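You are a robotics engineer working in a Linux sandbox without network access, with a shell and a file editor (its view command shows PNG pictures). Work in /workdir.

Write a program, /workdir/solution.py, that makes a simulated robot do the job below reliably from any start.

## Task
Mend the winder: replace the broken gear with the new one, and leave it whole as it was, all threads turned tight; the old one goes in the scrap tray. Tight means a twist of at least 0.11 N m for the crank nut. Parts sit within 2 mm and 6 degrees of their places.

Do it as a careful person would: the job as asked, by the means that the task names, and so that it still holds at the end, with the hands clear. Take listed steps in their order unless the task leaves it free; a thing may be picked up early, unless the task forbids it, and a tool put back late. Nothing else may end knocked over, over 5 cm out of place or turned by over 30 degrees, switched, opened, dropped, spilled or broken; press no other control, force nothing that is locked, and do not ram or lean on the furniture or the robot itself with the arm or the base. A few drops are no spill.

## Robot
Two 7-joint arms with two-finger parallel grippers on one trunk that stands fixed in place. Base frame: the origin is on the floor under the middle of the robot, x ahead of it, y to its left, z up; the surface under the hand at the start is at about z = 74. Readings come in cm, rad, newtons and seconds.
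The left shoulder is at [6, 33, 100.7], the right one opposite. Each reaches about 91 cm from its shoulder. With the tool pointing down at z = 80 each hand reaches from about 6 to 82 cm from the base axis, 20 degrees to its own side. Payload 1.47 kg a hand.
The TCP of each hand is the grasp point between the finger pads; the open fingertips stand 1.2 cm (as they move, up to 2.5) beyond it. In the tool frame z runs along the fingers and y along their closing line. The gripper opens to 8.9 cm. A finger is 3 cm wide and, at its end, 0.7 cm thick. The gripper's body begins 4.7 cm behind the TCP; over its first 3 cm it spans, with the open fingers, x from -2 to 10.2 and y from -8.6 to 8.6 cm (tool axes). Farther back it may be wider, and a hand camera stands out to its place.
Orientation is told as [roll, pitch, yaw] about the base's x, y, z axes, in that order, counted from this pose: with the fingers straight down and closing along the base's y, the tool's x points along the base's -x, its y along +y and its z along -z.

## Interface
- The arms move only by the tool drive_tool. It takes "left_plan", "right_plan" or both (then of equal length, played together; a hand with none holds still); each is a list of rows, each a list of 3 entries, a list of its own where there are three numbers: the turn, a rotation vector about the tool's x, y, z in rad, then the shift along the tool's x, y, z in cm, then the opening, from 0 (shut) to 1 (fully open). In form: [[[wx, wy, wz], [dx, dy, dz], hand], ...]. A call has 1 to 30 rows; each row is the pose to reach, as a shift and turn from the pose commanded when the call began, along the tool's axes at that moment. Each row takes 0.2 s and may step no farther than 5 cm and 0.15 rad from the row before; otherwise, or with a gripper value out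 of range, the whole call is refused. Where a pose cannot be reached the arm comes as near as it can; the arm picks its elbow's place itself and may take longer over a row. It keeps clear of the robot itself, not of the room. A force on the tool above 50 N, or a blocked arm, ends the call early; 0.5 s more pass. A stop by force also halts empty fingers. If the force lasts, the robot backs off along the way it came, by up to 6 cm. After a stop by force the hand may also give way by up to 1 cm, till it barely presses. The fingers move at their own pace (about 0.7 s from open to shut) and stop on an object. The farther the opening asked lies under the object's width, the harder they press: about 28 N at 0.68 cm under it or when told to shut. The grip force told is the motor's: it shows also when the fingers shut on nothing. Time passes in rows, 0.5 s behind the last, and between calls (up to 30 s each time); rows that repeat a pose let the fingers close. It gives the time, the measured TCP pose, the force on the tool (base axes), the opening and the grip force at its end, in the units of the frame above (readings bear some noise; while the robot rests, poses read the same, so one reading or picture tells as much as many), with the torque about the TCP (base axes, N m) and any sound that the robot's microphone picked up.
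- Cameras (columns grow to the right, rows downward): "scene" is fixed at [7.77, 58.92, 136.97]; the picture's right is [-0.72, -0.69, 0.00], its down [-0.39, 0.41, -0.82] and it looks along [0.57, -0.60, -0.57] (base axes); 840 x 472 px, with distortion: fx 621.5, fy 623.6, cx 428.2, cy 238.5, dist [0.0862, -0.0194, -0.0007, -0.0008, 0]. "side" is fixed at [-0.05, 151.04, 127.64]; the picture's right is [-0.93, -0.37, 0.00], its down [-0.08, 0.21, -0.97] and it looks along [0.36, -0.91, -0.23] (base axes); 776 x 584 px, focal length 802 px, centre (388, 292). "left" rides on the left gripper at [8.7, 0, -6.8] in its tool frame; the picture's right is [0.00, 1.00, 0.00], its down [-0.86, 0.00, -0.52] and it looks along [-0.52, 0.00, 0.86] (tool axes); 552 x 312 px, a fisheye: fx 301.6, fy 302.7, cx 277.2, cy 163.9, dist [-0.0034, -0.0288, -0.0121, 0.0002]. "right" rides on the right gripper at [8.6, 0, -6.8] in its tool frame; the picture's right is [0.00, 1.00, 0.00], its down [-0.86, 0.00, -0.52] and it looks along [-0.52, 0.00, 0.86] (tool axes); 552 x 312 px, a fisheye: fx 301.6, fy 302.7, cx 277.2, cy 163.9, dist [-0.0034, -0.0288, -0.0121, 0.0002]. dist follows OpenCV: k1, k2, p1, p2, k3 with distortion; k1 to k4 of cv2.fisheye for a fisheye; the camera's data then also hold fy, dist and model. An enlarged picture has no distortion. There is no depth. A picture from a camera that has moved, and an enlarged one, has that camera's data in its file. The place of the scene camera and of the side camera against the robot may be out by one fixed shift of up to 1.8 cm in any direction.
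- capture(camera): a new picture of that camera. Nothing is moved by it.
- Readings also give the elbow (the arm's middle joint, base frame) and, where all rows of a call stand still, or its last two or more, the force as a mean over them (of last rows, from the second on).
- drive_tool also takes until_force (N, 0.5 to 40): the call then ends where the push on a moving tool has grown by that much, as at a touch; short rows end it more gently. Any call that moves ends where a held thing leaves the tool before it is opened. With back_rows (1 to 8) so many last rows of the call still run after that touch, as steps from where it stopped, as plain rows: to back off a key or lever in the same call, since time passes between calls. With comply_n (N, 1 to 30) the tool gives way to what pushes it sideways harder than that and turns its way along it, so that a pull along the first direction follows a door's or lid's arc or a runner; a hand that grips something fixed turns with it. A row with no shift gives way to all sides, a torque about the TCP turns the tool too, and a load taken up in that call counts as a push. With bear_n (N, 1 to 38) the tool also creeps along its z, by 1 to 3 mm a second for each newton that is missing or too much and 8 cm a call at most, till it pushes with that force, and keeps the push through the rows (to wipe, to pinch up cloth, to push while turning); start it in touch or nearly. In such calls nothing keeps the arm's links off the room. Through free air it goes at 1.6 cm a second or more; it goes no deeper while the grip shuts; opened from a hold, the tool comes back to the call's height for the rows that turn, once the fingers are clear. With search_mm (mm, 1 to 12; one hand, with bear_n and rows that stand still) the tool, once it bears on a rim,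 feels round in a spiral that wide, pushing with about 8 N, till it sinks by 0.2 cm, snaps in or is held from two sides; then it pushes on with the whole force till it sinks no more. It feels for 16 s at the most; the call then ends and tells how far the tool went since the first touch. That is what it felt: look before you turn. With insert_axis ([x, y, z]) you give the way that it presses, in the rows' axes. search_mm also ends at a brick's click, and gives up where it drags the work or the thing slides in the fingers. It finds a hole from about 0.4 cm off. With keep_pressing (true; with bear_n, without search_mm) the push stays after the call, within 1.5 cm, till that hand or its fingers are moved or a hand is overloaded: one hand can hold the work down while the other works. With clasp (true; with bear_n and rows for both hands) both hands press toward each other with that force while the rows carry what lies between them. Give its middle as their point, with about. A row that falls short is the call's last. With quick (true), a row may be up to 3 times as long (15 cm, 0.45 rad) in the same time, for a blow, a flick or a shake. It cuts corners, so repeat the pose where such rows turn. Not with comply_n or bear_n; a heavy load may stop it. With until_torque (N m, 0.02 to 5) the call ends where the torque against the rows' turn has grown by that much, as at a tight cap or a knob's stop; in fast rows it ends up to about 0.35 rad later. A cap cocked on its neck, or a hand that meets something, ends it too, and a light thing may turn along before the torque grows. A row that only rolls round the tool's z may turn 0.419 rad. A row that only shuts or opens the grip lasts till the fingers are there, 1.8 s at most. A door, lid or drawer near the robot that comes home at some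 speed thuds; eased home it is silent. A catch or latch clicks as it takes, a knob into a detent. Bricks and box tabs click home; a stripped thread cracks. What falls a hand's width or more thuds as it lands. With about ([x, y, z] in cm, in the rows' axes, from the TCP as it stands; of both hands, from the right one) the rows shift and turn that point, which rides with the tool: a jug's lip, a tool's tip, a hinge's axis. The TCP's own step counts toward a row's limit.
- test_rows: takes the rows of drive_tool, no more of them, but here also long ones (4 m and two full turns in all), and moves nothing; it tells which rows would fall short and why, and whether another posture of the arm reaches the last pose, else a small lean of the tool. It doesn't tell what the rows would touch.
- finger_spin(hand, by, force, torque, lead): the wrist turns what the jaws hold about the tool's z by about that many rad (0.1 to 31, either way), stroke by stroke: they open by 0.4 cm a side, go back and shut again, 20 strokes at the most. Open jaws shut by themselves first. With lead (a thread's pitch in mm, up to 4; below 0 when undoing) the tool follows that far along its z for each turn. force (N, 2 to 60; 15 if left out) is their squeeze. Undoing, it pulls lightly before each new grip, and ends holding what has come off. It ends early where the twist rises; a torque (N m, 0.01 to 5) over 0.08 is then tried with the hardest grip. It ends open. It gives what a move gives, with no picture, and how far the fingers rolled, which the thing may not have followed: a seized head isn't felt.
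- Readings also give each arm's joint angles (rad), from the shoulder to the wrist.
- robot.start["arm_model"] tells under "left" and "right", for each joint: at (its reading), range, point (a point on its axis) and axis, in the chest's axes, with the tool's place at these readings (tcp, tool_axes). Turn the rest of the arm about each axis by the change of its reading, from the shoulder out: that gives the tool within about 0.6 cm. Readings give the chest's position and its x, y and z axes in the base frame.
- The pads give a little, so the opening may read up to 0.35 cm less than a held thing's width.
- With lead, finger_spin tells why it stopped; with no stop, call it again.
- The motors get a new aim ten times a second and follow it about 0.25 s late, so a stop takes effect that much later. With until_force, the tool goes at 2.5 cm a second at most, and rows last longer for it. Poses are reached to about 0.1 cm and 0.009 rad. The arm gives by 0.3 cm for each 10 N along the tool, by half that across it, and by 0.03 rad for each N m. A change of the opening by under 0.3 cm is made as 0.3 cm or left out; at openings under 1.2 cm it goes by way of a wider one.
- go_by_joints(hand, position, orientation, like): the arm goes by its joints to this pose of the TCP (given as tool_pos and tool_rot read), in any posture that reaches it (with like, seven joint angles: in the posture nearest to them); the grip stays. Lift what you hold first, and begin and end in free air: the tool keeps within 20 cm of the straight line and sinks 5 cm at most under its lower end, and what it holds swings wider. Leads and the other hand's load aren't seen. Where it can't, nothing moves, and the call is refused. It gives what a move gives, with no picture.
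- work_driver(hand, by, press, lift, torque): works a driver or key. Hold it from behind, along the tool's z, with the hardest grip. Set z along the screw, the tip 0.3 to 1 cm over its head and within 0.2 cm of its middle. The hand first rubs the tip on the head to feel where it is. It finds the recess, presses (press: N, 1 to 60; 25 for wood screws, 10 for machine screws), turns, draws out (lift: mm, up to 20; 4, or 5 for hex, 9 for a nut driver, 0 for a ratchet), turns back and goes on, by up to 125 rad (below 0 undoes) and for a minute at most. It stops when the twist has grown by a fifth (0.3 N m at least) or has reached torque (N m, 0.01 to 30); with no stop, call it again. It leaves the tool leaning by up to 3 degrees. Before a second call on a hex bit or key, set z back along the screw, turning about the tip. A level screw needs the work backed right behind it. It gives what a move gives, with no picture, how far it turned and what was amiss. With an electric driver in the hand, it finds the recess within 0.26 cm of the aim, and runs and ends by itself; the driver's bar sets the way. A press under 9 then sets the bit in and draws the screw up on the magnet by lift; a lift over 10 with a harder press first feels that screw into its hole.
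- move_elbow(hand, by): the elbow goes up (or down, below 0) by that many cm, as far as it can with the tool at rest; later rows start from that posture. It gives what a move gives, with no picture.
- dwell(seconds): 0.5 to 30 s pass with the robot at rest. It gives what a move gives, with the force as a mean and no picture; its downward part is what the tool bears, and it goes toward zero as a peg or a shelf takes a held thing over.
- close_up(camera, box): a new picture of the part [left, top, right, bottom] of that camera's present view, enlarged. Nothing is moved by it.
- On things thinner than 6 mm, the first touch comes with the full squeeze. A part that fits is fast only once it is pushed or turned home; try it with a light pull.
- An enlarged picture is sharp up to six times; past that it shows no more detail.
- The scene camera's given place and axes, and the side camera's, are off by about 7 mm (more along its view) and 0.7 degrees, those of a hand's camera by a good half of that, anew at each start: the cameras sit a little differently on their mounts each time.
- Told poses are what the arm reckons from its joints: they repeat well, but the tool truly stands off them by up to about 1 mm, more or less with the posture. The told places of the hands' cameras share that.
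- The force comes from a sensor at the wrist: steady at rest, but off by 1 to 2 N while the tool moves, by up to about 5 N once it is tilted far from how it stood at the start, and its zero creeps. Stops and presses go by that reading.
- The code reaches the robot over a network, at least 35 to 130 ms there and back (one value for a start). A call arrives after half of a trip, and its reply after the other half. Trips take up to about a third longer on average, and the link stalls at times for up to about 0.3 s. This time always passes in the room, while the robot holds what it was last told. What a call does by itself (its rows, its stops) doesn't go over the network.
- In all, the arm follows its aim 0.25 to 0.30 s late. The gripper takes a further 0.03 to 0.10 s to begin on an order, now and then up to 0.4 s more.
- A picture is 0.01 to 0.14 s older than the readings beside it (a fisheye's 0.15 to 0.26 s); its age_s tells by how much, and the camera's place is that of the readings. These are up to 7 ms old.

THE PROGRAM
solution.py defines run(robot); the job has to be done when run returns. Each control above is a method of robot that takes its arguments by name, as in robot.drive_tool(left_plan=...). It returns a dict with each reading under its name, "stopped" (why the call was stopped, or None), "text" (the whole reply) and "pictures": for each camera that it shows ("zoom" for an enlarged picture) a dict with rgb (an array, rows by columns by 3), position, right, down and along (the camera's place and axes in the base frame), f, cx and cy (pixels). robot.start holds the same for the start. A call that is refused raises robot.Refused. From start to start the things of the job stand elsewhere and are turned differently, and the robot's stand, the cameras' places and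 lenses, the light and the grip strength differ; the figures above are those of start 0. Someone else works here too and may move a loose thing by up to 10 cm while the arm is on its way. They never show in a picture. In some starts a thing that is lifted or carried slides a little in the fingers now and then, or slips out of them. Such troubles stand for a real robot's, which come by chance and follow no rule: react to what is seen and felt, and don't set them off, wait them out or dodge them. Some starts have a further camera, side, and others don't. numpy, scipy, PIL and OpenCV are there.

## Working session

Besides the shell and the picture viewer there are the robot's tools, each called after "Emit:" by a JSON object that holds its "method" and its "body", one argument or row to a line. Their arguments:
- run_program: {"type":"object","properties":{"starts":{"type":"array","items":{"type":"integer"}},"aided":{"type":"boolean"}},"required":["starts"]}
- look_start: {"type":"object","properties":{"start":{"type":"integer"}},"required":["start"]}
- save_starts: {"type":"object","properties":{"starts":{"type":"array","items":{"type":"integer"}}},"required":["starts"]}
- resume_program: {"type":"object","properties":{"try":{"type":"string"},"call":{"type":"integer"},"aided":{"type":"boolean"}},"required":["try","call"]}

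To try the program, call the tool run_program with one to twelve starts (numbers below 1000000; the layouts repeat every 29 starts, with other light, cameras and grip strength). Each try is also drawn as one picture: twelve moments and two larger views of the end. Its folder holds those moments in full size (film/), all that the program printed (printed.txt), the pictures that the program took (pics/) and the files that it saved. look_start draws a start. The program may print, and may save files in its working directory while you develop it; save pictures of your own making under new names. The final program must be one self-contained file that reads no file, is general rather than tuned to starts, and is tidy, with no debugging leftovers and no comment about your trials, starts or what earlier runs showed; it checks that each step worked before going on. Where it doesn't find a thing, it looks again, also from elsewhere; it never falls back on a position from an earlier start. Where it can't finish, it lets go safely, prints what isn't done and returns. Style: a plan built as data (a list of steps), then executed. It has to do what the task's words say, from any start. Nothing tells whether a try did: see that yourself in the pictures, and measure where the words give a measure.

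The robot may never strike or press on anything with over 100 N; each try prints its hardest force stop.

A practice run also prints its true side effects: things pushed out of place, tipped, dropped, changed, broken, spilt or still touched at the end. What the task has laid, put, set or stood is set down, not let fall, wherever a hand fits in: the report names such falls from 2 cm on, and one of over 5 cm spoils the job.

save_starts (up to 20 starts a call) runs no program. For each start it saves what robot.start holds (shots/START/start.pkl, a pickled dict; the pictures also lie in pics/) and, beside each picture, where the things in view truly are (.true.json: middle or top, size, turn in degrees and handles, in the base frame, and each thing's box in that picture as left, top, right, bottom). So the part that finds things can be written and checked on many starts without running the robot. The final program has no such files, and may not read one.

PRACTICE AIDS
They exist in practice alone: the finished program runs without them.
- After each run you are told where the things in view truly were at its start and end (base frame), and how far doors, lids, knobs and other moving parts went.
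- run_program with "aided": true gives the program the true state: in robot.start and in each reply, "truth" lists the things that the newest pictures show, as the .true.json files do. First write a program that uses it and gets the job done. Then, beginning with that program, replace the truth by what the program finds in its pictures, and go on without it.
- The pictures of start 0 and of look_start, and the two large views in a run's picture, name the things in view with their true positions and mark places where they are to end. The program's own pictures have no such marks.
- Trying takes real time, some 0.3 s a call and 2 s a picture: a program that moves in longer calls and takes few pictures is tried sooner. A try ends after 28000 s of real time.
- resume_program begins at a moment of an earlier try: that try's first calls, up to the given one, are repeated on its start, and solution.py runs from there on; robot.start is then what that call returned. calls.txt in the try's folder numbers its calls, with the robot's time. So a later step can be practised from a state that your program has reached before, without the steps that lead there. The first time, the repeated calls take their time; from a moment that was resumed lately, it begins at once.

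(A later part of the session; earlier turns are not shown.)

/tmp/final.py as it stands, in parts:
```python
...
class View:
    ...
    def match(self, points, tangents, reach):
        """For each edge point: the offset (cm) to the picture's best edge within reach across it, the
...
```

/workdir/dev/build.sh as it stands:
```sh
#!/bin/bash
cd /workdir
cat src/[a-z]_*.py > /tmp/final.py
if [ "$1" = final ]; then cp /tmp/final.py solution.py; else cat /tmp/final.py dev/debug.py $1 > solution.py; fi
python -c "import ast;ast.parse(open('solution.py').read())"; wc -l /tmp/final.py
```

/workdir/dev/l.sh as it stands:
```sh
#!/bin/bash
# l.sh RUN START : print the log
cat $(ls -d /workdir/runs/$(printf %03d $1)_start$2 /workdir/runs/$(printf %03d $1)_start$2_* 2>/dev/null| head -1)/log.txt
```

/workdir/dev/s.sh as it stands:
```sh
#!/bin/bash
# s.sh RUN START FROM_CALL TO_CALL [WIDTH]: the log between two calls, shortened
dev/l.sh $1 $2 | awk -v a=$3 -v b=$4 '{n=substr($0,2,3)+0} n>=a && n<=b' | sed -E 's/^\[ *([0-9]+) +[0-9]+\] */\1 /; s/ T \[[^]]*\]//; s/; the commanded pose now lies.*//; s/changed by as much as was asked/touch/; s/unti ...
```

Emit:
{"method": "resume_program", "body": {
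  "try": "033_start117",
  "call": 246
}}

```text
start 117: the program ran to its end; ended at 1106 s after 106 calls; force stops 0; side effects: none; picture: runs/038_start117/film.png
truly, at the start (base frame, cm): winder base middle [63.8, 19.9, 80.1], turned -93.0 degrees; new gear middle [71.1, -14.5, 76.4], turned 44.0 degrees; spindle pinion middle [64.0, 24.6, 78.3], turned -93.0 degrees; gear guard middle [63.7, 18.8, 78.8], turned -93.0 degrees; winder crank middle [63.4, 13.2, 80.7], turned -93.0 degrees; winding cone middle [64.0, 24.6, 83.3], turned -93.0 degrees; crank nut middle [63.5, 15.0, 80.9], turned -93.0 degrees; broken gear middle [63.5, 15.0, 78.3], turned -93.0 degrees; scrap tray top [52.7, -1.8, 75.2], turned 9.0 degrees; scrap tray middle [52.7, -1.8, 75.8], turned -81.0 degrees; winder parts board middle [59.4, 18.7, 74.4], turned -90.0 degrees
truly, at the end (base frame, cm): winder base middle [63.7, 20.0, 80.1], turned -94.0 degrees; new gear middle [63.4, 15.1, 78.3], turned 176.0 degrees; spindle pinion middle [64.0, 24.7, 78.3], turned -94.0 degrees; gear guard middle [63.7, 19.0, 78.8], turned -94.0 degrees; winder crank middle [63.3, 13.3, 80.7], turned -94.0 degrees; winding cone middle [35.9, 25.7, 78.7], turned -92.0 degrees; crank nut middle [63.4, 15.1, 80.9], turned -153.0 degrees; broken gear middle [52.6, -1.7, 76.8], turned -93.0 degrees; scrap tray top [52.7, -1.8, 75.2], turned 9.0 degrees; winder parts board middle [59.4, 18.8, 74.4], turned -90.0 degrees
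the fingers did not close on the nut; looking again
nothing bears the nut there; looking again
the left arm fell short; looking again
calls 352 pictures 125 t 1106 real 573
```

```bash
cd /workdir; dev/s.sh 38 117 238 400 190 | grep -v "fit in s" | grep -v "^[0-9]* \. . [0-9]*  ->" | cut -c1-150
```

```text
246 carry_out  nut
246 review nut
246 locate nut
246 hunt nut
249 sight nut v[101] [63.46 14.98 75.99] 3s 0.47 [61.72 18.30 78.92] y-173.6 t135.4 next 0.44/t149 0.52/t41 0.50/t42 0.49/t42 0.4
249 examine nut
253 sight nut v[102, 103] [61.52 18.87 78.3 ] 9s 0.53 [62.41 17.98 79.80] y-149.5 t130.1 next 0.50/t54 0.49/t54 0.49/t49 0.47/t49 0.41
253 fit nut v[102, 103] (False,) score 0.52 n821 free [62.40 17.97 79.79] y-149.9 t130.0 0.2s
253 = nut [62.40 17.97 79.79] y-149.9 t130.0 seat [ 3.17 -0.33  2.27]
253 = nut [62.40 17.97 79.79] y-149.9 t130.0 seat [ 3.17 -0.33  2.27]
253 stand_up nut
253 approach left nut 
257 fit nut v[104] (False,) score 0.64 n432 free [62.42 17.88 79.73] y-152.4 t131.2 0.1s
259 . l 11 {'uf': 5} -> [62.22, 18.53, 81.56] [-0.005, 0.505, 1.375] F [0.3, -0.5, 1.4] o 3.37 J [-0.5, 0.7, 0.7, 1.7, 0.1, 0.9, -1.8]  
260 TROUBLE the fingers did not close on the nut
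260 recover nut
262 review nut
262 locate nut
262 hunt nut
265 sight nut v[105] [62.15 18.58 75.99] 3s 0.56 [62.44 17.77 80.11] y-147.4 t136.3 next 0.59/t47 0.59/t47 0.58/t47 0.51/t55 0.51
265 examine nut
269 sight nut v[106, 107] [62.19 18.31 79.49] 11s 0.53 [62.51 17.88 79.77] y-155.9 t132.3 next 0.55/t48 0.55/t48 0.55/t48 0.55/t48 0.54
269 fit nut v[106, 107] (False,) score 0.53 n859 free [62.51 17.89 79.77] y-155.6 t132.5 0.2s
269 = nut [62.51 17.89 79.77] y-155.6 t132.5 seat [ 3.06 -0.35  2.31]
269 = nut [62.51 17.89 79.77] y-155.6 t132.5 seat [ 3.06 -0.35  2.31]
269 stand_up nut
269 approach left nut 
272 fit nut v[108] (False,) score 0.57 n433 free [62.45 17.96 79.86] y-158.6 t131.5 0.2s
274 . l 11 {'uf': 5} -> [62.41, 17.43, 81.34] [0.0, 0.702, -1.461] F [0.0, -0.6, 1.3] o 3.4 J [0.6, 0.9, -0.2, 1.2, -0.4, 1.4, 2.3]  
275 lift left nut
276 . l 3 {'uf': 9} -> [62.35, 17.56, 82.28] [0.0, 0.702, -1.461] F [0.3, -0.3, -0.2] o 2.04 J [0.6, 0.9, -0.2, 1.2, -0.4, 1.4, 2.3]  
276 lay left 
277 see_held left
278 = nut [53.50 40.40 78.63] y99.3 t112.5 seat [27.3  -1.49  1.96]
280 . l 3 {'uf': 4} -> [52.1, 40.14, 78.66] [0.012, 1.199, -2.978] F [0.1, 0.1, 0.4] o 2.04 J [1.0, 1.6, -1.0, 2.7, 0.1, -1.5, 1.3]  
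281 . l 10 {'uf': 2.5} -> [52.12, 40.19, 77.55] [0.012, 1.199, -2.976] F [-0.1, 0.0, 0.3] o 2.04 J [1.0, 1.6, -1.0, 2.6, 0.2, -1.5, 1.3]  
281 TROUBLE nothing bears the nut there
281 recover nut
281 lift left nut
282 . l 3 {'uf': 9} -> [52.11, 40.11, 78.55] [0.016, 1.199, -2.974] F [0.3, -0.1, 0.4] o 2.04 J [1.0, 1.6, -1.0, 2.6, 0.1, -1.5, 1.3]  
282 park left
282 TROUBLE there is no room for the nut
282 set_down left
283 . l 13 {'uf': 3} -> [52.11, 40.19, 77.19] [0.012, 1.199, -2.977] F [-0.1, -0.2, 1.0] o 2.04 J [1.0, 1.6, -1.0, 2.6, 0.2, -1.5, 1.3] row 10: F touc
283 release left nut
285 = nut [53.35 40.43 76.18] y99.3 t112.5 seat [27.38 -3.94  1.96]
286 review nut
286 locate nut
286 hunt nut
289 sight nut v[110] [54.06 40.55 75.99] 2s 0.62 [52.74 40.28 75.72] y96.9 t89.8 next 0.52/t123 0.51/t62 0.50/t62 0.49/t62 0.4
289 examine nut
293 sight nut v[111, 112] [53.46 40.38 75.73] 6s 0.68 [52.71 40.28 75.62] y97.2 t89.8 next 0.42/t68 0.40/t69 0.39/t65 0.36/t29 0.33
293 fit nut v[111, 112] (False,) score 0.68 n678 free [52.71 40.28 75.62] y97.2 t89.8 0.2s
293 = nut [52.71 40.28 75.62] y97.2 t89.8 seat [27.49 -4.5   1.57]
293 = nut [52.71 40.28 75.62] y97.2 t89.8 seat [27.49 -4.5   1.57]
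293 stand_up nut
293 approach left nut 
295 TROUBLE the left arm fell short
295 recover nut
296 review nut
296 locate nut
296 hunt nut
298 . l go_by  {'position': [53.81, 41.69, 89.57], 'orientation': [0.012, 0.005, -2.224], 'like': [0, 0.3, 0, 1.496, 0, -1.656, 3.061]} -> [53.79, 41.
301 sight nut v[113] [53.43 40.38 75.99] 1s 0.54 [52.82 40.31 75.91] y98.3 t91.6 next 0.49/t16 0.45/t14 0.45/t16 0.44/t14 0.41
301 examine nut
305 sight nut v[114, 115] [53.54 40.43 75.88] 8s 0.57 [52.74 40.34 75.72] y98.4 t90.6 next 0.38/t67 0.35/t82 0.35/t29 0.33/t110 0.3
305 fit nut v[114, 115] (False,) score 0.57 n785 free [52.74 40.34 75.72] y98.4 t90.6 0.2s
305 = nut [52.74 40.34 75.72] y98.4 t90.6 seat [27.53 -4.4   1.58]
305 = nut [52.74 40.34 75.72] y98.4 t90.6 seat [27.53 -4.4   1.58]
305 stand_up nut
305 approach left nut 
308 fit nut v[116] (False,) score 0.84 n303 free [52.77 40.35 75.72] y98.4 t90.3 0.1s
310 . l 11 {'uf': 5} -> [54.59, 40.53, 77.7] [0.003, -0.503, -3.025] F [0.3, -0.5, 0.0] o 3.43 J [-0.2, 0.7, 0.1, 1.6, -0.1, 1.4, 0.0]  
311 lift left nut
312 . l 3 {'uf': 9} -> [54.62, 40.54, 78.64] [0.002, -0.499, -3.023] F [0.2, -0.5, -0.7] o 2.04 J [-0.2, 0.7, 0.1, 1.6, -0.1, 1.4, 0.0]  
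312 lay left 
313 see_held left
314 = nut [53.96 10.56 76.94] y89.2 t1.2 seat [10.48 -3.19  0.02]
316 . l 2 {'uf': 4} -> [51.78, 10.51, 78.04] [-0.002, 1.101, 3.102] F [-0.1, -0.3, 0.2] o 2.04 J [0.8, 0.4, -0.2, 2.4, -2.4, 0.8, 3.0]  
317 . l 10 {'uf': 2.5} -> [51.82, 10.56, 77.27] [0.0, 1.103, 3.101] F [-0.3, -0.2, 0.6] o 2.04 J [0.8, 0.4, -0.1, 2.4, -2.4, 0.8, 3.0] row 9: F touch
317 release left nut
319 = nut [53.92 10.53 75.46] y89.1 t1.2 seat [10.53 -4.67  0.02]
319 review nut
319 locate nut
319 hunt nut
322 sight nut v[118] [53.9  10.53 75.99] 3s 0.77 [53.83 10.42 75.15] y127.7 t2.8 next 0.57/t63 0.56/t62 0.52/t31 0.52/t31 0.40
322 examine nut
326 sight nut v[119, 120] [53.87 10.43 75.86] 9s 0.83 [53.66 10.49 74.76] y78.8 t0.5 next 0.38/t172 0.38/t172 0.37/t172 0.37/t172 
326 fit nut v[119, 120] (False,) score 0.83 n607 flat [53.67 10.50 74.78] y78.8 t0.0 0.3s
326 = nut [53.67 10.50 74.78] y78.8 t0.0 seat [10.77 -5.35  0.  ]
326 = nut [53.67 10.50 74.78] y78.8 t0.0 seat [10.77 -5.35  0.  ]
326 choose_grasp nut 
326 approach left nut 
329 fit nut v[121] (False,) score 0.83 n303 flat [53.58 10.56 74.79] y78.8 t0.0 0.2s
331 . l 11 {'uf': 5} -> [53.59, 10.49, 77.55] [0.0, 0.002, -1.765] F [0.2, -0.5, 0.1] o 3.4 J [0.6, 0.5, -0.1, 2.0, 0.1, 0.7, 1.7]  
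332 lift left nut
333 . l 3 {'uf': 9} -> [53.65, 10.57, 78.61] [0.0, 0.002, -1.766] F [0.4, -0.4, -0.2] o 2.12 J [0.6, 0.5, -0.1, 2.0, 0.1, 0.7, 1.7]  
333 line_up left
334 see_held left winder
335 fit winder v[122] (False,) score 0.48 n712 flat [63.39 15.20 74.79] y-94.0 t0.1 0.4s
335 = nut [63.39 15.10 81.97] y86.8 t0.2 seat [0.11 1.84 0.  ]
336 . l 3 {'uf': 3} -> [63.4, 15.22, 84.36] [-0.002, -0.004, -1.637] F [0.3, -0.4, -0.5] o 2.12 J [0.5, 0.6, -0.2, 1.6, 0.1, 1.0, 1.7]  
337 . l 12 {'uf': 2.5} -> [63.43, 15.17, 83.58] [-0.002, -0.004, -1.637] F [-0.4, -0.7, 0.4] o 2.12 J [0.5, 0.6, -0.2, 1.6, 0.1, 0.9, 1.7] row 9: F to
337 see_held left
338 = nut [63.37 15.14 80.69] y86.2 t0.2 seat [0.07 0.56 0.  ]
339 . l finge  {'by': 12.566370614359172, 'force': 25, 'lead': 1.0, 'torque': 0.2} -> [63.41, 15.15, 83.42] [-0.005, -0.01, 1.484] F [-0.2, -0.6, -0.3
341 . l finge  {'by': 12.566370614359172, 'force': 25, 'lead': 1.0, 'torque': 0.2} -> [63.38, 15.14, 83.28] [0.0, -0.003, 1.483] F [0.3, -0.5, -0.2] o
343 . l finge  {'by': 12.566370614359172, 'force': 25, 'lead': 1.0, 'torque': 0.2} -> [63.38, 15.13, 83.13] [-0.001, -0.003, 1.618] F [0.3, -0.1, -0.1
345 . l finge  {'by': 12.566370614359172, 'force': 25, 'lead': 1.0, 'torque': 0.2} -> [63.33, 15.26, 83.15] [-0.001, -0.003, 1.619] F [0.3, -0.4, 0.0]
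345 release left nut
347 = nut [63.38 15.20 80.14] y-94.0 t0.1 seat [0. 0. 0.]
347 review nut
351 fit winder v[124, 125] (False,) score 0.55 n2236 flat [63.34 15.13 74.77] y-94.1 t0.1 0.8s
351 fit nut v[124, 125] (False,) score 0.69 n607 free [63.39 15.12 80.09] y-94.0 t1.2 0.2s
351 = nut [63.39 15.12 80.09] y-94.0 t1.2 seat [ 0.05 -0.03  0.02]
351 withdraw left
352 withdraw right
```

```bash
cd /workdir; dev/build.sh
```

```text
1801 /tmp/final.py
```

Emit:
{"method": "run_program", "body": {
  "starts": [124,125,126,127,128,129,130,131,132,133,134,135]
}}

```text
start 124: the program ran to its end; ended at 833 s after 231 calls; force stops 0; side effects: none; picture: runs/039_start124/film.png
truly, at the start (base frame, cm): winder base middle [55.4, 22.8, 80.1], turned -108.0 degrees; new gear middle [70.1, -9.5, 76.4], turned 33.0 degrees; gear guard middle [55.0, 21.8, 78.8], turned -108.0 degrees; winder crank middle [53.3, 16.5, 80.7], turned -108.0 degrees; winding cone middle [56.9, 27.3, 83.3], turned -108.0 degrees; crank nut middle [53.8, 18.2, 80.9], turned -108.0 degrees; broken gear middle [53.8, 18.2, 78.3], turned -108.0 degrees; scrap tray top [54.1, 4.1, 75.2], turned -87.0 degrees; scrap tray middle [54.1, 4.1, 75.8], turned -177.0 degrees; winder parts board middle [57.7, 17.7, 74.4], turned -85.0 degrees
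truly, at the end (base frame, cm): winder base middle [55.3, 22.8, 80.1], turned -109.0 degrees; new gear middle [53.7, 18.2, 78.3], turned -19.0 degrees; gear guard middle [55.0, 21.7, 78.8], turned -109.0 degrees; winder crank middle [53.1, 16.4, 80.7], turned -109.0 degrees; winding cone middle [56.9, 27.3, 83.3], turned -109.0 degrees; crank nut middle [53.7, 18.2, 80.9], turned 152.0 degrees; broken gear middle [54.2, 4.1, 76.8], turned -108.0 degrees; scrap tray top [54.1, 4.1, 75.2], turned -87.0 degrees; winder parts board middle [57.7, 17.7, 74.4], turned -85.0 degrees; lavender soap middle [57.0, 75.0, 75.0], turned -95.0 degrees
calls 231 pictures 53 t 833 real 1462

start 125: the program ran to its end; ended at 807 s after 227 calls; force stops 0; side effects: none; picture: runs/039_start125/film.png
truly, at the start (base frame, cm): winder base middle [56.7, 11.2, 80.1], turned -66.0 degrees; new gear middle [64.2, -15.5, 76.4], turned -19.0 degrees; gear guard middle [57.1, 10.2, 78.8], turned -66.0 degrees; winder crank middle [59.4, 5.1, 80.7], turned -66.0 degrees; winding cone middle [54.8, 15.5, 83.3], turned -66.0 degrees; crank nut middle [58.7, 6.7, 80.9], turned -66.0 degrees; broken gear middle [58.7, 6.7, 78.3], turned -66.0 degrees; scrap tray top [50.7, -15.2, 75.2], turned -6.0 degrees; scrap tray middle [50.7, -15.2, 75.8], turned -96.0 degrees; winder parts board middle [58.1, 5.4, 74.4], turned -96.0 degrees; lavender soap middle [57.0, 60.0, 75.0], turned -95.0 degrees; cedar ring middle [58.0, 68.0, 74.8], turned 90.0 degrees
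truly, at the end (base frame, cm): winder base middle [56.7, 11.2, 80.1], turned -66.0 degrees; new gear middle [58.6, 6.8, 78.3], turned 24.0 degrees; gear guard middle [57.1, 10.2, 78.8], turned -66.0 degrees; winder crank middle [59.4, 5.1, 80.7], turned -66.0 degrees; winding cone middle [54.8, 15.5, 83.3], turned -66.0 degrees; crank nut middle [58.7, 6.7, 80.9], turned -104.0 degrees; broken gear middle [50.7, -15.3, 76.8], turned -66.0 degrees; scrap tray top [50.7, -15.2, 75.2], turned -6.0 degrees; lavender soap middle [57.0, 60.0, 75.0], turned -95.0 degrees; cedar ring middle [58.0, 68.0, 74.8], turned 90.0 degrees; folded jumper middle [40.4, 75.5, 78.3], turned -89.0 degrees; scrap tray middle [50.7, -15.2, 75.8], turned -96.0 degrees; folded jumper middle [41.0, 76.3, 75.8], turned -91.0 degrees; woollens tray middle [38.5, 78.5, 75.1], turned -90.0 degrees
calls 227 pictures 53 t 807 real 1437

start 126: the program ran to its end; ended at 963 s after 293 calls; force stops 0; side effects: none; picture: runs/039_start126/film.png
truly, at the start (base frame, cm): winder base middle [62.4, 21.6, 80.1], turned -102.0 degrees; new gear middle [72.0, -24.9, 76.2], turned 159.0 degrees; gear guard middle [62.1, 20.5, 78.8], turned -102.0 degrees; winder crank middle [60.9, 15.0, 80.7], turned -102.0 degrees; winding cone middle [63.3, 26.2, 83.3], turned -102.0 degrees; crank nut middle [61.3, 16.8, 80.9], turned -102.0 degrees; broken gear middle [61.3, 16.8, 78.3], turned -102.0 degrees; scrap tray top [60.4, -3.8, 75.2], turned 88.0 degrees; scrap tray middle [60.4, -3.8, 75.8], turned -2.0 degrees; lavender soap middle [62.0, 65.0, 75.0], turned -95.0 degrees; winder parts board middle [63.0, 9.7, 74.4], turned -89.0 degrees
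truly, at the end (base frame, cm): winder base middle [63.0, 21.3, 80.1], turned -99.0 degrees; new gear middle [62.2, 16.4, 78.3], turned 171.0 degrees; gear guard middle [62.9, 20.2, 78.8], turned -99.0 degrees; winder crank middle [62.0, 14.6, 80.7], turned -99.0 degrees; winding cone middle [63.7, 25.9, 83.3], turned -99.0 degrees; crank nut middle [62.3, 16.4, 80.9], turned 97.0 degrees; broken gear middle [60.1, -3.8, 76.8], turned -102.0 degrees; scrap tray top [60.4, -3.8, 75.2], turned 88.0 degrees; lavender soap middle [62.0, 65.0, 75.0], turned -95.0 degrees; folded jumper middle [45.4, 80.5, 78.3], turned -89.0 degrees; cedar ring middle [63.0, 73.0, 74.8], turned 90.0 degrees; folded jumper middle [46.0, 81.3, 75.8], turned -91.0 degrees; woollens tray middle [43.5, 83.5, 75.1], turned -90.0 degrees
the guard slipped out of the left hand; looking again
the winder is not where it was; looking again
calls 293 pictures 70 t 963 real 1591

start 127: the program ran to its end; ended at 802 s after 226 calls; force stops 0; side effects: none; picture: runs/039_start127/film.png
truly, at the start (base frame, cm): winder base middle [58.4, 21.8, 80.1], turned -70.0 degrees; new gear middle [65.3, -18.9, 76.4], turned 59.0 degrees; gear guard middle [58.8, 20.7, 78.8], turned -70.0 degrees; winder crank middle [60.7, 15.4, 80.7], turned -70.0 degrees; winding cone middle [56.8, 26.2, 83.3], turned -70.0 degrees; crank nut middle [60.1, 17.1, 80.9], turned -70.0 degrees; broken gear middle [60.1, 17.1, 78.3], turned -70.0 degrees; scrap tray top [51.9, 0.9, 75.2], turned 162.0 degrees; scrap tray middle [51.9, 0.9, 75.8], turned 72.0 degrees; lavender soap middle [57.0, 65.0, 75.0], turned -95.0 degrees; winder parts board middle [58.5, 12.4, 74.4], turned -86.0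 degrees; cedar ring middle [58.0, 73.0, 74.8], turned 90.0 degrees; folded jumper middle [40.4, 80.5, 78.3], turned -89.0 degrees
truly, at the end (base frame, cm): winder base middle [58.4, 21.7, 80.1], turned -70.0 degrees; new gear middle [60.1, 17.1, 78.3], turned 111.0 degrees; gear guard middle [58.8, 20.6, 78.8], turned -70.0 degrees; winder crank middle [60.7, 15.4, 80.7], turned -69.0 degrees; winding cone middle [56.8, 26.1, 83.3], turned -70.0 degrees; crank nut middle [60.1, 17.1, 80.9], turned -167.0 degrees; broken gear middle [51.9, 0.9, 76.8], turned -70.0 degrees; scrap tray top [51.9, 0.9, 75.2], turned 162.0 degrees; lavender soap middle [57.0, 65.0, 75.0], turned -95.0 degrees; cedar ring middle [58.0, 73.0, 74.8], turned 90.0 degrees; folded jumper middle [40.4, 80.5, 78.3], turned -89.0 degrees; folded jumper middle [41.0, 81.3, 75.8], turned -91.0 degrees; winder parts board middle [58.5, 12.4, 74.4], turned -86.0 degrees
calls 226 pictures 54 t 802 real 1456

start 128: the program ran to its end; ended at 954 s after 280 calls; force stops 0; side effects: none; picture: runs/039_start128/film.png
truly, at the start (base frame, cm): winder base middle [60.6, 9.2, 80.1], turned -119.0 degrees; new gear middle [66.0, -27.6, 76.4], turned -26.0 degrees; gear guard middle [60.0, 8.2, 78.8], turned -119.0 degrees; winder crank middle [57.3, 3.3, 80.7], turned -119.0 degrees; winding cone middle [62.8, 13.3, 83.3], turned -119.0 degrees; crank nut middle [58.2, 4.9, 80.9], turned -119.0 degrees; broken gear middle [58.2, 4.9, 78.3], turned -119.0 degrees; scrap tray top [51.3, -11.2, 75.2], turned 171.0 degrees; scrap tray middle [51.3, -11.2, 75.8], turned 81.0 degrees; winder parts board middle [57.8, 1.2, 74.4], turned -96.0 degrees; lavender soap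 middle [57.0, 55.0, 75.0], turned -95.0 degrees
truly, at the end (base frame, cm): winder base middle [60.5, 9.2, 80.1], turned -119.0 degrees; new gear middle [58.1, 4.9, 78.3], turned 61.0 degrees; gear guard middle [60.0, 8.2, 78.8], turned -119.0 degrees; winder crank middle [57.3, 3.3, 80.7], turned -118.0 degrees; winding cone middle [62.8, 13.3, 83.3], turned -120.0 degrees; crank nut middle [58.1, 4.9, 80.9], turned 171.0 degrees; broken gear middle [51.3, -11.2, 76.8], turned -119.0 degrees; scrap tray top [51.3, -11.2, 75.2], turned 171.0 degrees; lavender soap middle [57.0, 55.0, 75.0], turned -95.0 degrees; folded jumper middle [40.4, 70.5, 78.3], turned -89.0 degrees; cedar ring middle [58.0, 63.0, 74.8], turned 90.0 degrees; folded jumper middle [41.0, 71.3, 75.8], turned -91.0 degrees; woollens tray middle [38.5, 73.5, 75.1], turned -90.0 degrees; scrap tray middle [51.3, -11.2, 75.8], turned 81.0 degrees
the guard slipped out of the left hand; looking again
the nut slipped out of the left hand; looking again
calls 280 pictures 64 t 954 real 1628

start 129: the program ran to its end; ended at 864 s after 236 calls; force stops 0; side effects: none; picture: runs/039_start129/film.png
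truly, at the start (base frame, cm): winder base middle [67.2, 5.9, 80.1], turned -113.0 degrees; new gear middle [79.5, -29.4, 76.4], turned -99.0 degrees; gear guard middle [66.8, 4.9, 78.8], turned -113.0 degrees; winder crank middle [64.6, -0.3, 80.7], turned -113.0 degrees; winding cone middle [69.0, 10.2, 83.3], turned -113.0 degrees; crank nut middle [65.3, 1.4, 80.9], turned -113.0 degrees; broken gear middle [65.3, 1.4, 78.3], turned -113.0 degrees; scrap tray top [66.2, -16.0, 75.2], turned 155.0 degrees; scrap tray middle [66.2, -16.0, 75.8], turned 65.0 degrees; winder parts board middle [69.1, -4.9, 74.4], turned -85.0 degrees
truly, at the end (base frame, cm): winder base middle [67.1, 5.9, 80.1], turned -113.0 degrees; new gear middle [65.2, 1.4, 78.3], turned -113.0 degrees; gear guard middle [66.7, 4.8, 78.8], turned -113.0 degrees; winder crank middle [64.5, -0.3, 80.7], turned -113.0 degrees; winding cone middle [69.0, 10.2, 83.3], turned -113.0 degrees; crank nut middle [65.2, 1.4, 80.9], turned 59.0 degrees; broken gear middle [66.1, -16.0, 76.8], turned -113.0 degrees; scrap tray top [66.2, -16.0, 75.2], turned 155.0 degrees; folded jumper middle [50.4, 70.5, 78.3], turned -89.0 degrees; lavender soap middle [67.0, 55.0, 75.0], turned -95.0 degrees; folded jumper middle [51.0, 71.3, 75.8], turned -91.0 degrees; woollens tray middle [48.5, 73.5, 75.1], turned -90.0 degrees; cedar ring middle [68.0, 63.0, 74.8], turned 90.0 degrees; scrap tray middle [66.2, -16.0, 75.8], turned 65.0 degrees
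calls 236 pictures 54 t 864 real 1420

start 130: the program ran to its end; ended at 773 s after 218 calls; force stops 0; side effects: none; picture: runs/039_start130/film.png
truly, at the start (base frame, cm): winder base middle [62.6, 22.6, 80.1], turned -91.0 degrees; new gear middle [68.2, -4.4, 76.4], turned 9.0 degrees; gear guard middle [62.5, 21.5, 78.8], turned -91.0 degrees; winder crank middle [62.4, 15.9, 80.7], turned -91.0 degrees; winding cone middle [62.7, 27.3, 83.3], turned -91.0 degrees; crank nut middle [62.4, 17.7, 80.9], turned -91.0 degrees; broken gear middle [62.4, 17.7, 78.3], turned -91.0 degrees; scrap tray top [49.2, 1.0, 75.2], turned -74.0 degrees; scrap tray middle [49.2, 1.0, 75.8], turned -164.0 degrees; winder parts board middle [58.4, 13.1, 74.4], turned -92.0 degrees
truly, at the end (base frame, cm): winder base middle [62.5, 22.6, 80.1], turned -92.0 degrees; new gear middle [62.3, 17.7, 78.3], turned -3.0 degrees; gear guard middle [62.5, 21.5, 78.8], turned -92.0 degrees; winder crank middle [62.3, 15.9, 80.7], turned -93.0 degrees; winding cone middle [62.7, 27.3, 83.3], turned -88.0 degrees; crank nut middle [62.3, 17.7, 80.9], turned 0.0 degrees; broken gear middle [49.2, 1.0, 76.8], turned -92.0 degrees; scrap tray top [49.2, 1.0, 75.2], turned -74.0 degrees; lavender soap middle [57.0, 70.0, 75.0], turned -95.0 degrees; winder parts board middle [58.4, 13.1, 74.4], turned -92.0 degrees; cedar ring middle [58.0, 78.0, 74.8], turned 90.0 degrees
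calls 218 pictures 50 t 773 real 1411

start 131: the program ran to its end; ended at 869 s after 243 calls; force stops 0; side effects: none; picture: runs/039_start131/film.png
truly, at the start (base frame, cm): winder base middle [62.4, 7.7, 80.1], turned -101.0 degrees; new gear middle [73.1, -19.8, 76.4], turned 50.0 degrees; gear guard middle [62.1, 6.6, 78.8], turned -101.0 degrees; winder crank middle [61.1, 1.1, 80.7], turned -101.0 degrees; winding cone middle [63.3, 12.3, 83.3], turned -101.0 degrees; crank nut middle [61.4, 2.9, 80.9], turned -101.0 degrees; broken gear middle [61.4, 2.9, 78.3], turned -101.0 degrees; scrap tray top [59.0, -16.8, 75.2], turned 4.0 degrees; scrap tray middle [59.0, -16.8, 75.8], turned -86.0 degrees; winder parts board middle [63.0, 4.7, 74.4], turned -86.0 degrees
truly, at the end (base frame, cm): winder base middle [62.3, 7.7, 80.1], turned -102.0 degrees; new gear middle [61.3, 2.9, 78.3], turned 78.0 degrees; gear guard middle [62.0, 6.6, 78.8], turned -102.0 degrees; winder crank middle [60.9, 1.1, 80.7], turned -102.0 degrees; winding cone middle [63.2, 12.3, 83.3], turned -102.0 degrees; crank nut middle [61.3, 2.9, 80.9], turned 159.0 degrees; broken gear middle [59.0, -16.7, 76.8], turned -101.0 degrees; scrap tray top [59.0, -16.8, 75.2], turned 4.0 degrees; lavender soap middle [62.0, 60.0, 75.0], turned -95.0 degrees; folded jumper middle [45.4, 75.5, 78.3], turned -89.0 degrees; cedar ring middle [63.0, 68.0, 74.8], turned 90.0 degrees; folded jumper middle [46.0, 76.3, 75.8], turned -91.0 degrees; scrap tray middle [59.0, -16.8, 75.8], turned -86.0 degrees; woollens tray middle [43.5, 78.5, 75.1], turned -90.0 degrees
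calls 243 pictures 55 t 869 real 1516

start 132: the program ran to its end; ended at 746 s after 212 calls; force stops 0; side effects: none; picture: runs/039_start132/film.png
truly, at the start (base frame, cm): winder base middle [60.3, 29.9, 80.1], turned -103.0 degrees; new gear middle [66.8, -10.8, 76.4], turned -20.0 degrees; gear guard middle [60.1, 28.8, 78.8], turned -103.0 degrees; winder crank middle [58.8, 23.3, 80.7], turned -103.0 degrees; winding cone middle [61.4, 34.4, 83.3], turned -103.0 degrees; crank nut middle [59.2, 25.1, 80.9], turned -103.0 degrees; broken gear middle [59.2, 25.1, 78.3], turned -103.0 degrees; scrap tray top [49.8, 8.3, 75.2], turned 155.0 degrees; scrap tray middle [49.8, 8.3, 75.8], turned 65.0 degrees; winder parts board middle [58.0, 17.2, 74.4], turned -93.0 degrees; lavender soap middle [57.0, 70.0, 75.0], turned -95.0 degrees
truly, at the end (base frame, cm): winder base middle [60.3, 29.8, 80.1], turned -104.0 degrees; new gear middle [59.1, 25.1, 78.3], turned -13.0 degrees; gear guard middle [60.0, 28.7, 78.8], turned -104.0 degrees; winder crank middle [58.7, 23.3, 80.7], turned -103.0 degrees; winding cone middle [61.4, 34.4, 83.3], turned -104.0 degrees; crank nut middle [59.1, 25.0, 80.9], turned -141.0 degrees; broken gear middle [49.8, 8.3, 76.8], turned -103.0 degrees; scrap tray top [49.7, 8.3, 75.2], turned 155.0 degrees; lavender soap middle [57.0, 70.0, 75.0], turned -95.0 degrees; winder parts board middle [58.0, 17.2, 74.4], turned -93.0 degrees; cedar ring middle [58.0, 78.0, 74.8], turned 90.0 degrees; scrap tray middle [49.7, 8.3, 75.8], turned 65.0 degrees
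calls 212 pictures 49 t 746 real 1416

start 133: the program ran to its end; ended at 943 s after 299 calls; force stops 0; side effects: none; picture: runs/039_start133/film.png
truly, at the start (base frame, cm): winder base middle [69.6, 15.2, 80.1], turned -73.0 degrees; new gear middle [77.5, -22.9, 76.4], turned 14.0 degrees; gear guard middle [69.9, 14.1, 78.8], turned -73.0 degrees; winder crank middle [71.5, 8.8, 80.7], turned -73.0 degrees; winding cone middle [68.3, 19.7, 83.3], turned -73.0 degrees; crank nut middle [71.0, 10.5, 80.9], turned -73.0 degrees; broken gear middle [71.0, 10.5, 78.3], turned -73.0 degrees; scrap tray top [62.1, -13.5, 75.2], turned -4.0 degrees; scrap tray middle [62.1, -13.5, 75.8], turned -94.0 degrees; winder parts board middle [69.0, 7.2, 74.4], turned -94.0 degrees
truly, at the end (base frame, cm): winder base middle [69.4, 15.2, 80.1], turned -76.0 degrees; new gear middle [70.5, 10.4, 78.3], turned 14.0 degrees; gear guard middle [69.6, 14.1, 78.8], turned -76.0 degrees; winder crank middle [71.0, 8.7, 80.7], turned -76.0 degrees; winding cone middle [68.3, 19.8, 83.3], turned -77.0 degrees; crank nut middle [70.5, 10.4, 80.9], turned 20.0 degrees; broken gear middle [62.1, -13.4, 76.8], turned -73.0 degrees; scrap tray top [62.1, -13.5, 75.2], turned -4.0 degrees; lavender soap middle [67.0, 65.0, 75.0], turned -95.0 degrees; folded jumper middle [50.4, 80.5, 78.3], turned -89.0 degrees; scrap tray middle [62.1, -13.5, 75.8], turned -94.0 degrees; folded jumper middle [51.0, 81.3, 75.8], turned -91.0 degrees; cedar ring middle [68.0, 73.0, 74.8], turned 90.0 degrees
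the guard is not where it was; looking again
calls 299 pictures 66 t 943 real 1579

start 134: the program ran to its end; ended at 871 s after 251 calls; force stops 0; side effects: none; picture: runs/039_start134/film.png
truly, at the start (base frame, cm): winder base middle [60.2, 15.7, 80.1], turned -101.0 degrees; new gear middle [67.3, -15.5, 76.4], turned 10.0 degrees; gear guard middle [60.0, 14.5, 78.8], turned -101.0 degrees; winder crank middle [58.9, 9.0, 80.7], turned -101.0 degrees; winding cone middle [61.2, 20.2, 83.3], turned -101.0 degrees; crank nut middle [59.3, 10.8, 80.9], turned -101.0 degrees; broken gear middle [59.3, 10.8, 78.3], turned -101.0 degrees; scrap tray top [49.9, -6.4, 75.2], turned -135.0 degrees; scrap tray middle [49.9, -6.4, 75.8], turned 135.0 degrees; winder parts board middle [57.6, 7.3, 74.4], turned -94.0 degrees
truly, at the end (base frame, cm): winder base middle [60.1, 15.6, 80.1], turned -102.0 degrees; new gear middle [59.1, 10.8, 78.3], turned -11.0 degrees; gear guard middle [59.8, 14.5, 78.8], turned -102.0 degrees; winder crank middle [58.7, 9.0, 80.7], turned -101.0 degrees; winding cone middle [61.1, 20.2, 83.3], turned -102.0 degrees; crank nut middle [59.1, 10.8, 80.9], turned 175.0 degrees; broken gear middle [49.9, -6.5, 76.8], turned -101.0 degrees; scrap tray top [49.9, -6.4, 75.2], turned -135.0 degrees; lavender soap middle [57.0, 60.0, 75.0], turned -95.0 degrees; cedar ring middle [58.0, 68.0, 74.8], turned 90.0 degrees; folded jumper middle [40.4, 75.5, 78.3], turned -89.0 degrees; folded jumper middle [41.0, 76.3, 75.8], turned -91.0 degrees; woollens tray middle [38.5, 78.5, 75.1], turned -90.0 degrees
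calls 251 pictures 57 t 871 real 1573

start 135: the program ran to its end; ended at 850 s after 236 calls; force stops 0; side effects: none; picture: runs/039_start135/film.png
truly, at the start (base frame, cm): winder base middle [59.3, 9.1, 80.1], turned -66.0 degrees; new gear middle [65.4, -22.1, 76.4], turned -40.0 degrees; gear guard middle [59.8, 8.1, 78.8], turned -66.0 degrees; winder crank middle [62.1, 3.0, 80.7], turned -66.0 degrees; winding cone middle [57.4, 13.4, 83.3], turned -66.0 degrees; crank nut middle [61.3, 4.6, 80.9], turned -66.0 degrees; broken gear middle [61.3, 4.6, 78.3], turned -66.0 degrees; scrap tray top [51.6, -15.1, 75.2], turned -4.0 degrees; scrap tray middle [51.6, -15.1, 75.8], turned -94.0 degrees; winder parts board middle [58.4, 5.7, 74.4], turned -94.0 degrees; winder leaflet middle [86.0, 9.6, 87.3], turned -86.0 degrees
truly, at the end (base frame, cm): winder base middle [59.3, 9.1, 80.1], turned -66.0 degrees; new gear middle [61.3, 4.6, 78.3], turned -66.0 degrees; gear guard middle [59.8, 8.1, 78.8], turned -65.0 degrees; winder crank middle [62.1, 3.0, 80.7], turned -66.0 degrees; winding cone middle [57.4, 13.3, 83.3], turned -66.0 degrees; crank nut middle [61.3, 4.6, 80.9], turned 167.0 degrees; broken gear middle [51.6, -15.1, 76.8], turned -65.0 degrees; scrap tray top [51.6, -15.1, 75.2], turned -4.0 degrees; lavender soap middle [57.0, 65.0, 75.0], turned -95.0 degrees; scrap tray middle [51.6, -15.1, 75.8], turned -94.0 degrees; cedar ring middle [58.0, 73.0, 74.8], turned 90.0 degrees; folded jumper middle [40.4, 80.5, 78.3], turned -89.0 degrees; folded jumper middle [41.0, 81.3, 75.8], turned -91.0 degrees
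something is in the way of the crank; looking again
calls 236 pictures 55 t 850 real 1470
```

```bash
cd /workdir; cat > dev/t.sh <<'EOF'
#!/bin/bash
# t.sh RUN START : troubles, big forces and the winder's track
dev/s.sh $1 $2 0 999 200 | awk '/TROUBLE|REFUSED|carry_out|Traceback/ {print substr($0,1,110); next} /fit winder/ { if (match($0,/\[[0-9.]+ -?[0-9.]+ [0-9.]+\] y-?[0-9.]+/)) { s=substr($0,RSTART+1,RLENGTH-1); gsub(/\] y/," ",s); split(s,a," "); if (p && ((a[1]-x)^2+(a[2]-y)^2>0.06 || (a[4]-w)^2>0.8)) print substr($0,1,110); x=a[1]; y=a[2]; w=a[4]; p=1 } }'
EOF
chmod +x dev/t.sh; for s in 126 133 135; do echo == $s; dev/t.sh 39 $s; done
```

```text
== 126
9 fit winder v[3] (True,) score 0.74 n1610 free [60.97 16.97 75.20] y-102.3 t0.5 6.6s
11 fit winder v[4] (True,) score 0.73 n1397 free [61.39 17.19 75.21] y-102.3 t0.6 6.6s
13 fit winder v[5] (True,) score 0.81 n1483 free [61.76 16.78 75.14] y-102.3 t0.6 6.7s
31 carry_out  cone
34 fit winder v[14] (False,) score 0.74 n1117 flat [61.30 16.85 74.80] y-102.3 t0.0 0.7s
47 carry_out  nut
71 carry_out  crank
86 carry_out  guard
102 carry_out  broken gear
118 carry_out  winder
120 carry_out  new gear
168 carry_out  guard
176 TROUBLE the guard slipped out of the left hand
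194 fit winder v[47] (False,) score 0.21 n245 flat [61.36 16.92 74.80] y-104.0 t0.0 0.3s
194 TROUBLE the winder is not where it was
205 fit winder v[49] (False,) score 0.70 n1507 flat [62.19 16.44 74.79] y-98.9 t0.0 0.4s
225 carry_out  crank
247 carry_out  nut
271 carry_out  cone
288 carry_out  crank
288 carry_out  cone
== 133
10 fit winder v[3] (True,) score 0.56 n1452 flat [70.88 10.13 74.81] y-73.0 t0.0 6.5s
17 fit winder v[5] (True,) score 0.52 n1575 flat [70.89 10.68 74.81] y-73.1 t0.1 6.7s
36 carry_out  cone
53 carry_out  nut
75 carry_out  crank
90 carry_out  guard
106 carry_out  broken gear
122 carry_out  winder
124 carry_out  new gear
164 carry_out  guard
168 TROUBLE the guard is not where it was
181 fit winder v[41] (False,) score 0.52 n253 flat [71.05 10.72 74.84] y-74.3 t0.0 0.3s
184 fit winder v[42] (False,) score 0.50 n257 free [71.51 10.72 74.59] y-72.8 t4.5 0.3s
201 fit winder v[45] (False,) score 0.71 n136 flat [70.93 10.59 74.84] y-73.8 t0.0 0.2s
204 fit winder v[46] (False,) score 0.64 n227 free [71.37 10.65 74.61] y-73.4 t6.3 0.2s
215 fit winder v[47] (False,) score 0.54 n108 flat [70.69 10.72 74.84] y-76.0 t0.0 0.2s
218 fit winder v[48] (False,) score 0.66 n180 free [70.89 10.53 74.61] y-75.7 t3.5 0.2s
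233 carry_out  crank
252 carry_out  nut
276 carry_out  cone
294 carry_out  crank
294 carry_out  cone
== 135
9 fit winder v[3] (True,) score 0.71 n1374 free [61.57 4.44 75.24] y-65.6 t0.2 6.6s
11 fit winder v[4] (True,) score 0.70 n1424 free [61.53 4.80 75.25] y-65.5 t0.2 6.5s
13 fit winder v[5] (True,) score 0.73 n1703 free [61.09 4.60 75.27] y-65.6 t0.2 6.8s
22 carry_out  cone
38 carry_out  nut
62 carry_out  crank
72 TROUBLE something is in the way of the crank
77 TROUBLE something is in the way of the crank
88 carry_out  guard
104 carry_out  broken gear
120 carry_out  winder
122 carry_out  new gear
153 carry_out  guard
173 carry_out  crank
190 carry_out  nut
214 carry_out  cone
231 carry_out  crank
231 carry_out  cone
```

```bash
cd /workdir; f() { dev/s.sh $1 $2 $3 $4 220 | grep -v "fit in s" | sed -E 's/ J \[[^]]*\]?//; s/, .insert_axis[^]]*\]//' | cut -c1-165; }; f 39 126 168 225
```

```text
168 fit winder v[40, 41] (False,) score 0.76 n1885 flat [61.27 16.84 74.78] y-102.3 t0.1 0.6s
168 fit new gear v[40, 41] (False,) score 0.72 n1068 free [61.28 16.81 76.60] y78.2 t0.4 0.2s
168 = new gear [61.28 16.81 76.60] y78.2 t0.4 seat [ 0.03 -0.03  0.01]
168 carry_out  guard
168 review guard
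168 = guard [42.22 18.97 74.01] y-102.7 t0.0 seat [19.17 -3.82  0.  ]
168 choose_grasp guard 
168 approach left guard 
169 . l 1  -> [64.1, 24.61, 94.52] [0.0, 0.0, -2.04] F [-0.3, 0.6, -0.1] o 2.75  
170 . l 14  -> [43.24, 23.67, 81.66] [-0.004, 0.0, 2.918] F [0.0, 0.1, -0.1] o 2.75  
171 fit guard v[42] (False,) score 0.67 n409 free [42.13 19.04 73.94] y-102.1 t1.3 0.2s
172 . l 1  -> [43.09, 23.88, 80.45] [0.021, 0.009, 2.93] F [-0.1, 0.2, -0.6] o 2.75  
173 . l 10 {'uf': 5} -> [43.1, 23.75, 76.97] [0.021, 0.009, 2.93] F [0.0, 0.4, -0.6] o 2.75  
174 . l 1  -> [43.11, 23.75, 76.99] [0.016, 0.011, 2.93] F [-0.3, 0.3, 0.0] o 1.01  
174 lift left guard
175 . l 3 {'uf': 9} -> [43.12, 23.75, 78.05] [0.016, 0.012, 2.93] F [-0.1, 0.6, -1.3] o 1.04  
175 insert left
175 line_up left
176 . l 15  -> [62.18, 21.63, 85.23] [0.0, -0.005, 2.927] F [-0.2, 0.7, -0.3] o 0.32 row 14: the held thing left the tool; the commanded pose is now the measured one
176 TROUBLE the guard slipped out of the left hand
176 recover guard
177 . l 1  -> [62.18, 21.61, 85.23] [-0.002, -0.005, 2.927] F [-0.3, 0.6, -0.4] o 2.81  
178 . l 6  -> [62.15, 21.59, 91.21] [-0.002, -0.003, 2.927] F [-0.1, 0.4, -0.1] o 2.81  
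178 review guard
178 locate guard
178 hunt guard
179 . l 5  -> [67.57, 19.45, 93.25] [0.0, -0.002, 2.929] F [0.0, 0.6, -0.5] o 2.81  
180 . l 1  -> [67.57, 19.44, 93.21] [0.0, -0.002, 2.929] F [0.1, 0.5, -0.5] o 8.87  
181 sight guard v[43] [61.95 20.66 76.01] 17s 0.87 [56.84 18.00 77.49] y-103.5 t32.2 next 0.68/t45 0.67/t45 0.69/t45 0.69/t45 0.38
181 examine guard
182 . l 4  -> [61.5, 20.83, 91.96] [0.0, -0.002, 2.929] F [-0.2, 0.5, -0.5] o 8.87  
184 . l 13  -> [59.49, 25.25, 91.9] [0.002, -0.002, -2.044] F [-0.3, 0.7, -0.4] o 8.87  
185 sight guard v[44, 45] [57.62 21.7  77.71] 34s 0.79 [56.85 17.94 77.50] y-104.0 t32.5 next 0.61/t33 0.61/t33 0.50/t33 0.34/t32 0.33
185 fit guard v[44, 45] (False,) score 0.79 n838 free [56.85 17.94 77.50] y-104.1 t32.5 0.2s
185 = guard [56.85 17.94 77.50] y-104.1 t32.5 seat [ 4.56 -0.33  0.57]
185 = guard [56.85 17.94 77.50] y-104.1 t32.5 seat [ 4.56 -0.33  0.57]
185 choose_grasp guard 
185 approach left guard 
186 . l 1  -> [59.49, 25.24, 91.9] [0.002, -0.002, -2.046] F [-0.4, 0.7, -0.3] o 2.75  
187 . l 18  -> [53.98, 23.4, 84.13] [-0.039, 0.571, 2.885] F [-0.1, 0.8, -0.5] o 2.75  
188 fit guard v[46] (False,) score 0.77 n402 free [56.95 18.00 77.47] y-104.0 t33.0 0.1s
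189 . l 1  -> [54.45, 23.29, 83.24] [-0.038, 0.569, 2.885] F [-0.4, 0.7, -0.4] o 2.75  
190 . l 11 {'uf': 5} -> [56.32, 22.88, 80.26] [-0.04, 0.569, 2.885] F [0.2, 0.9, -0.2] o 2.75  
191 . l 1  -> [56.32, 22.86, 80.24] [-0.04, 0.569, 2.885] F [-0.2, 0.9, -0.2] o 1.01  
191 lift left guard
192 . l 3 {'uf': 9} -> [56.32, 22.91, 81.23] [-0.04, 0.569, 2.885] F [-0.2, 1.0, -0.7] o 1.01  
192 insert left
192 line_up left
193 . l 9  -> [62.28, 21.52, 85.15] [0.005, -0.002, 2.923] F [-0.2, 0.9, -1.2] o 1.01  
193 see_held left winder
194 fit winder v[47] (False,) score 0.21 n245 flat [61.36 16.92 74.80] y-104.0 t0.0 0.3s
194 TROUBLE the winder is not where it was
194 = guard [61.20 16.76 82.00] y-102.6 t0.5 seat [0.12 4.17 0.01]
194 recover guard
194 lift left guard
195 . l 1 {'uf': 9} -> [62.28, 21.5, 85.53] [0.005, 0.0, 2.923] F [-0.2, 0.7, -1.2] o 1.01  
195 park left
195 lay left 
196 . l 13  -> [43.22, 23.8, 78.73] [-0.007, -0.003, 2.923] F [-0.4, 0.5, -0.9] o 1.01  
196 see_held left
197 = guard [42.11 19.09 75.48] y-102.5 t0.2 seat [19.29 -2.35  0.  ]
198 . l 1  -> [43.23, 23.8, 78.74] [-0.007, -0.003, 2.923] F [-0.4, 0.8, -1.2] o 1.01  
199 . l 2 {'uf': 4} -> [43.31, 23.7, 78.01] [-0.007, -0.003, 2.925] F [-0.4, 1.0, -1.0] o 1.01  
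200 . l 11 {'uf': 2.5} -> [43.29, 23.7, 77.12] [-0.005, -0.003, 2.923] F [-0.1, 0.8, -0.3] o 1.01 row 11: F touch
200 release left guard
201 . l 1  -> [43.21, 23.74, 77.12] [-0.005, -0.003, 2.923] F [-0.3, 0.6, -0.5] o 2.84  
202 . l 6  -> [43.19, 23.72, 81.66] [-0.005, -0.003, 2.923] F [0.0, 0.8, -0.4] o 2.84  
202 = guard [42.18 18.98 73.88] y-102.5 t0.1 seat [19.21 -3.95  0.  ]
203 . l 1  -> [43.2, 23.72, 81.63] [-0.005, -0.003, 2.923] F [-0.1, 0.8, -0.4] o 2.84  
203 review guard
203 locate winder
203 inspect winder
204 . l 11  -> [66.07, 20.26, 94.44] [-0.002, 0.002, 2.925] F [-0.2, 0.4, -0.4] o 2.84  
205 fit winder v[49] (False,) score 0.70 n1507 flat [62.19 16.44 74.79] y-98.9 t0.0 0.4s
205 = winder [62.19 16.44 74.79] y-98.9 t0.0 seat [0. 0. 0.]
205 locate guard
205 inspect guard
206 . l 8  -> [46.57, 21.92, 88.52] [-0.002, 0.003, 2.925] F [-0.2, 0.5, -0.4] o 2.84  
207 fit guard v[50] (False,) score 0.61 n414 flat [42.24 18.95 74.01] y-102.8 t0.0 0.1s
207 = guard [42.24 18.95 74.01] y-102.8 t0.0 seat [20.1  -3.82  0.  ]
207 = guard [42.24 18.95 74.01] y-102.8 t0.0 seat [20.1  -3.82  0.  ]
207 choose_grasp guard 
207 approach left guard 
208 . l 5  -> [43.35, 23.65, 81.64] [0.0, -0.002, 2.917] F [-0.1, 0.7, -0.6] o 2.84  
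209 fit guard v[51] (False,) score 0.64 n403 free [42.17 18.98 73.96] y-102.2 t1.2 0.2s
210 . l 1  -> [43.14, 23.77, 80.51] [0.022, 0.011, 2.925] F [-0.3, 1.0, -0.5] o 2.84  
211 . l 10 {'uf': 5} -> [43.17, 23.74, 76.97] [0.021, 0.01, 2.925] F [-0.2, 0.8, -0.5] o 2.84  
212 . l 1  -> [43.18, 23.74, 76.98] [0.021, 0.01, 2.925] F [0.0, 0.6, -0.4] o 1.01  
212 lift left guard
213 . l 3 {'uf': 9} -> [43.15, 23.76, 78.01] [0.021, 0.01, 2.925] F [-0.2, 0.8, -1.0] o 1.01  
213 insert left
213 line_up left
214 . l 14  -> [62.9, 21.13, 85.26] [0.002, 0.003, 2.986] F [-0.1, 0.7, -1.3] o 1.01  
214 see_held left winder
215 fit winder v[52] (False,) score 0.70 n232 flat [62.25 16.38 74.80] y-98.6 t0.0 0.3s
215 = guard [62.19 16.35 82.14] y-98.9 t0.7 seat [0.07 4.29 0.01]
216 . l 3 {'uf': 3} -> [62.95, 21.19, 84.76] [0.004, 0.011, 2.988] F [-0.1, 0.9, -1.1] o 1.01  
217 . l 29 {'uf': 3} -> [62.94, 21.22, 81.45] [0.005, 0.011, 2.988] F [-0.1, 1.3, -0.8] o 1.01 row 24: F touch
218 . l 1 {'bear_n': 5, 'search_mm': 2} -> [62.97, 21.26, 80.82] [0.007, 0.012, 2.995] F [-0.1, 1.5, -0.6] o 1.01
219 . l 3 {'uf': 3} -> [62.97, 21.26, 80.82] [0.007, 0.012, 2.995] F [0.2, 1.0, -0.3] o 1.01 row 3: F touch
219 release left guard
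220 . l 1  -> [62.97, 21.26, 80.82] [0.007, 0.012, 2.995] F [0.0, 0.9, -0.5] o 2.84  
221 . l 5  -> [62.92, 21.27, 85.33] [0.007, 0.014, 2.995] F [-0.3, 0.9, -0.5] o 2.84  
221 = guard [62.32 16.46 77.73] y-98.4 t0.1 seat [ 0.11 -0.12  0.  ]
221 review guard
222 . l 6  -> [66.84, 20.26, 94.38] [0.0, -0.002, 2.995] F [-0.2, 0.8, -0.7] o 2.84  
224 . l 13  -> [64.46, 24.58, 94.34] [0.002, -0.002, -1.981] F [-0.2, 0.5, -0.6] o 2.84  
225 fit winder v[53, 54] (False,) score 0.69 n1246 flat [62.27 16.44 74.78] y-98.6 t0.1 0.6s
225 fit guard v[53, 54] (False,) score 0.85 n852 free [62.31 16.40 77.83] y-98.6 t0.3 0.4s
225 = guard [62.31 16.40 77.83] y-98.6 t0.3 seat [ 0.06 -0.    0.01]
225 carry_out  crank
225 review crank
225 = crank [73.00 22.84 74.80] y-90.0 t0.0 seat [12.48 -3.75  0.  ]
225 choose_grasp crank 
225 approach left crank 
```

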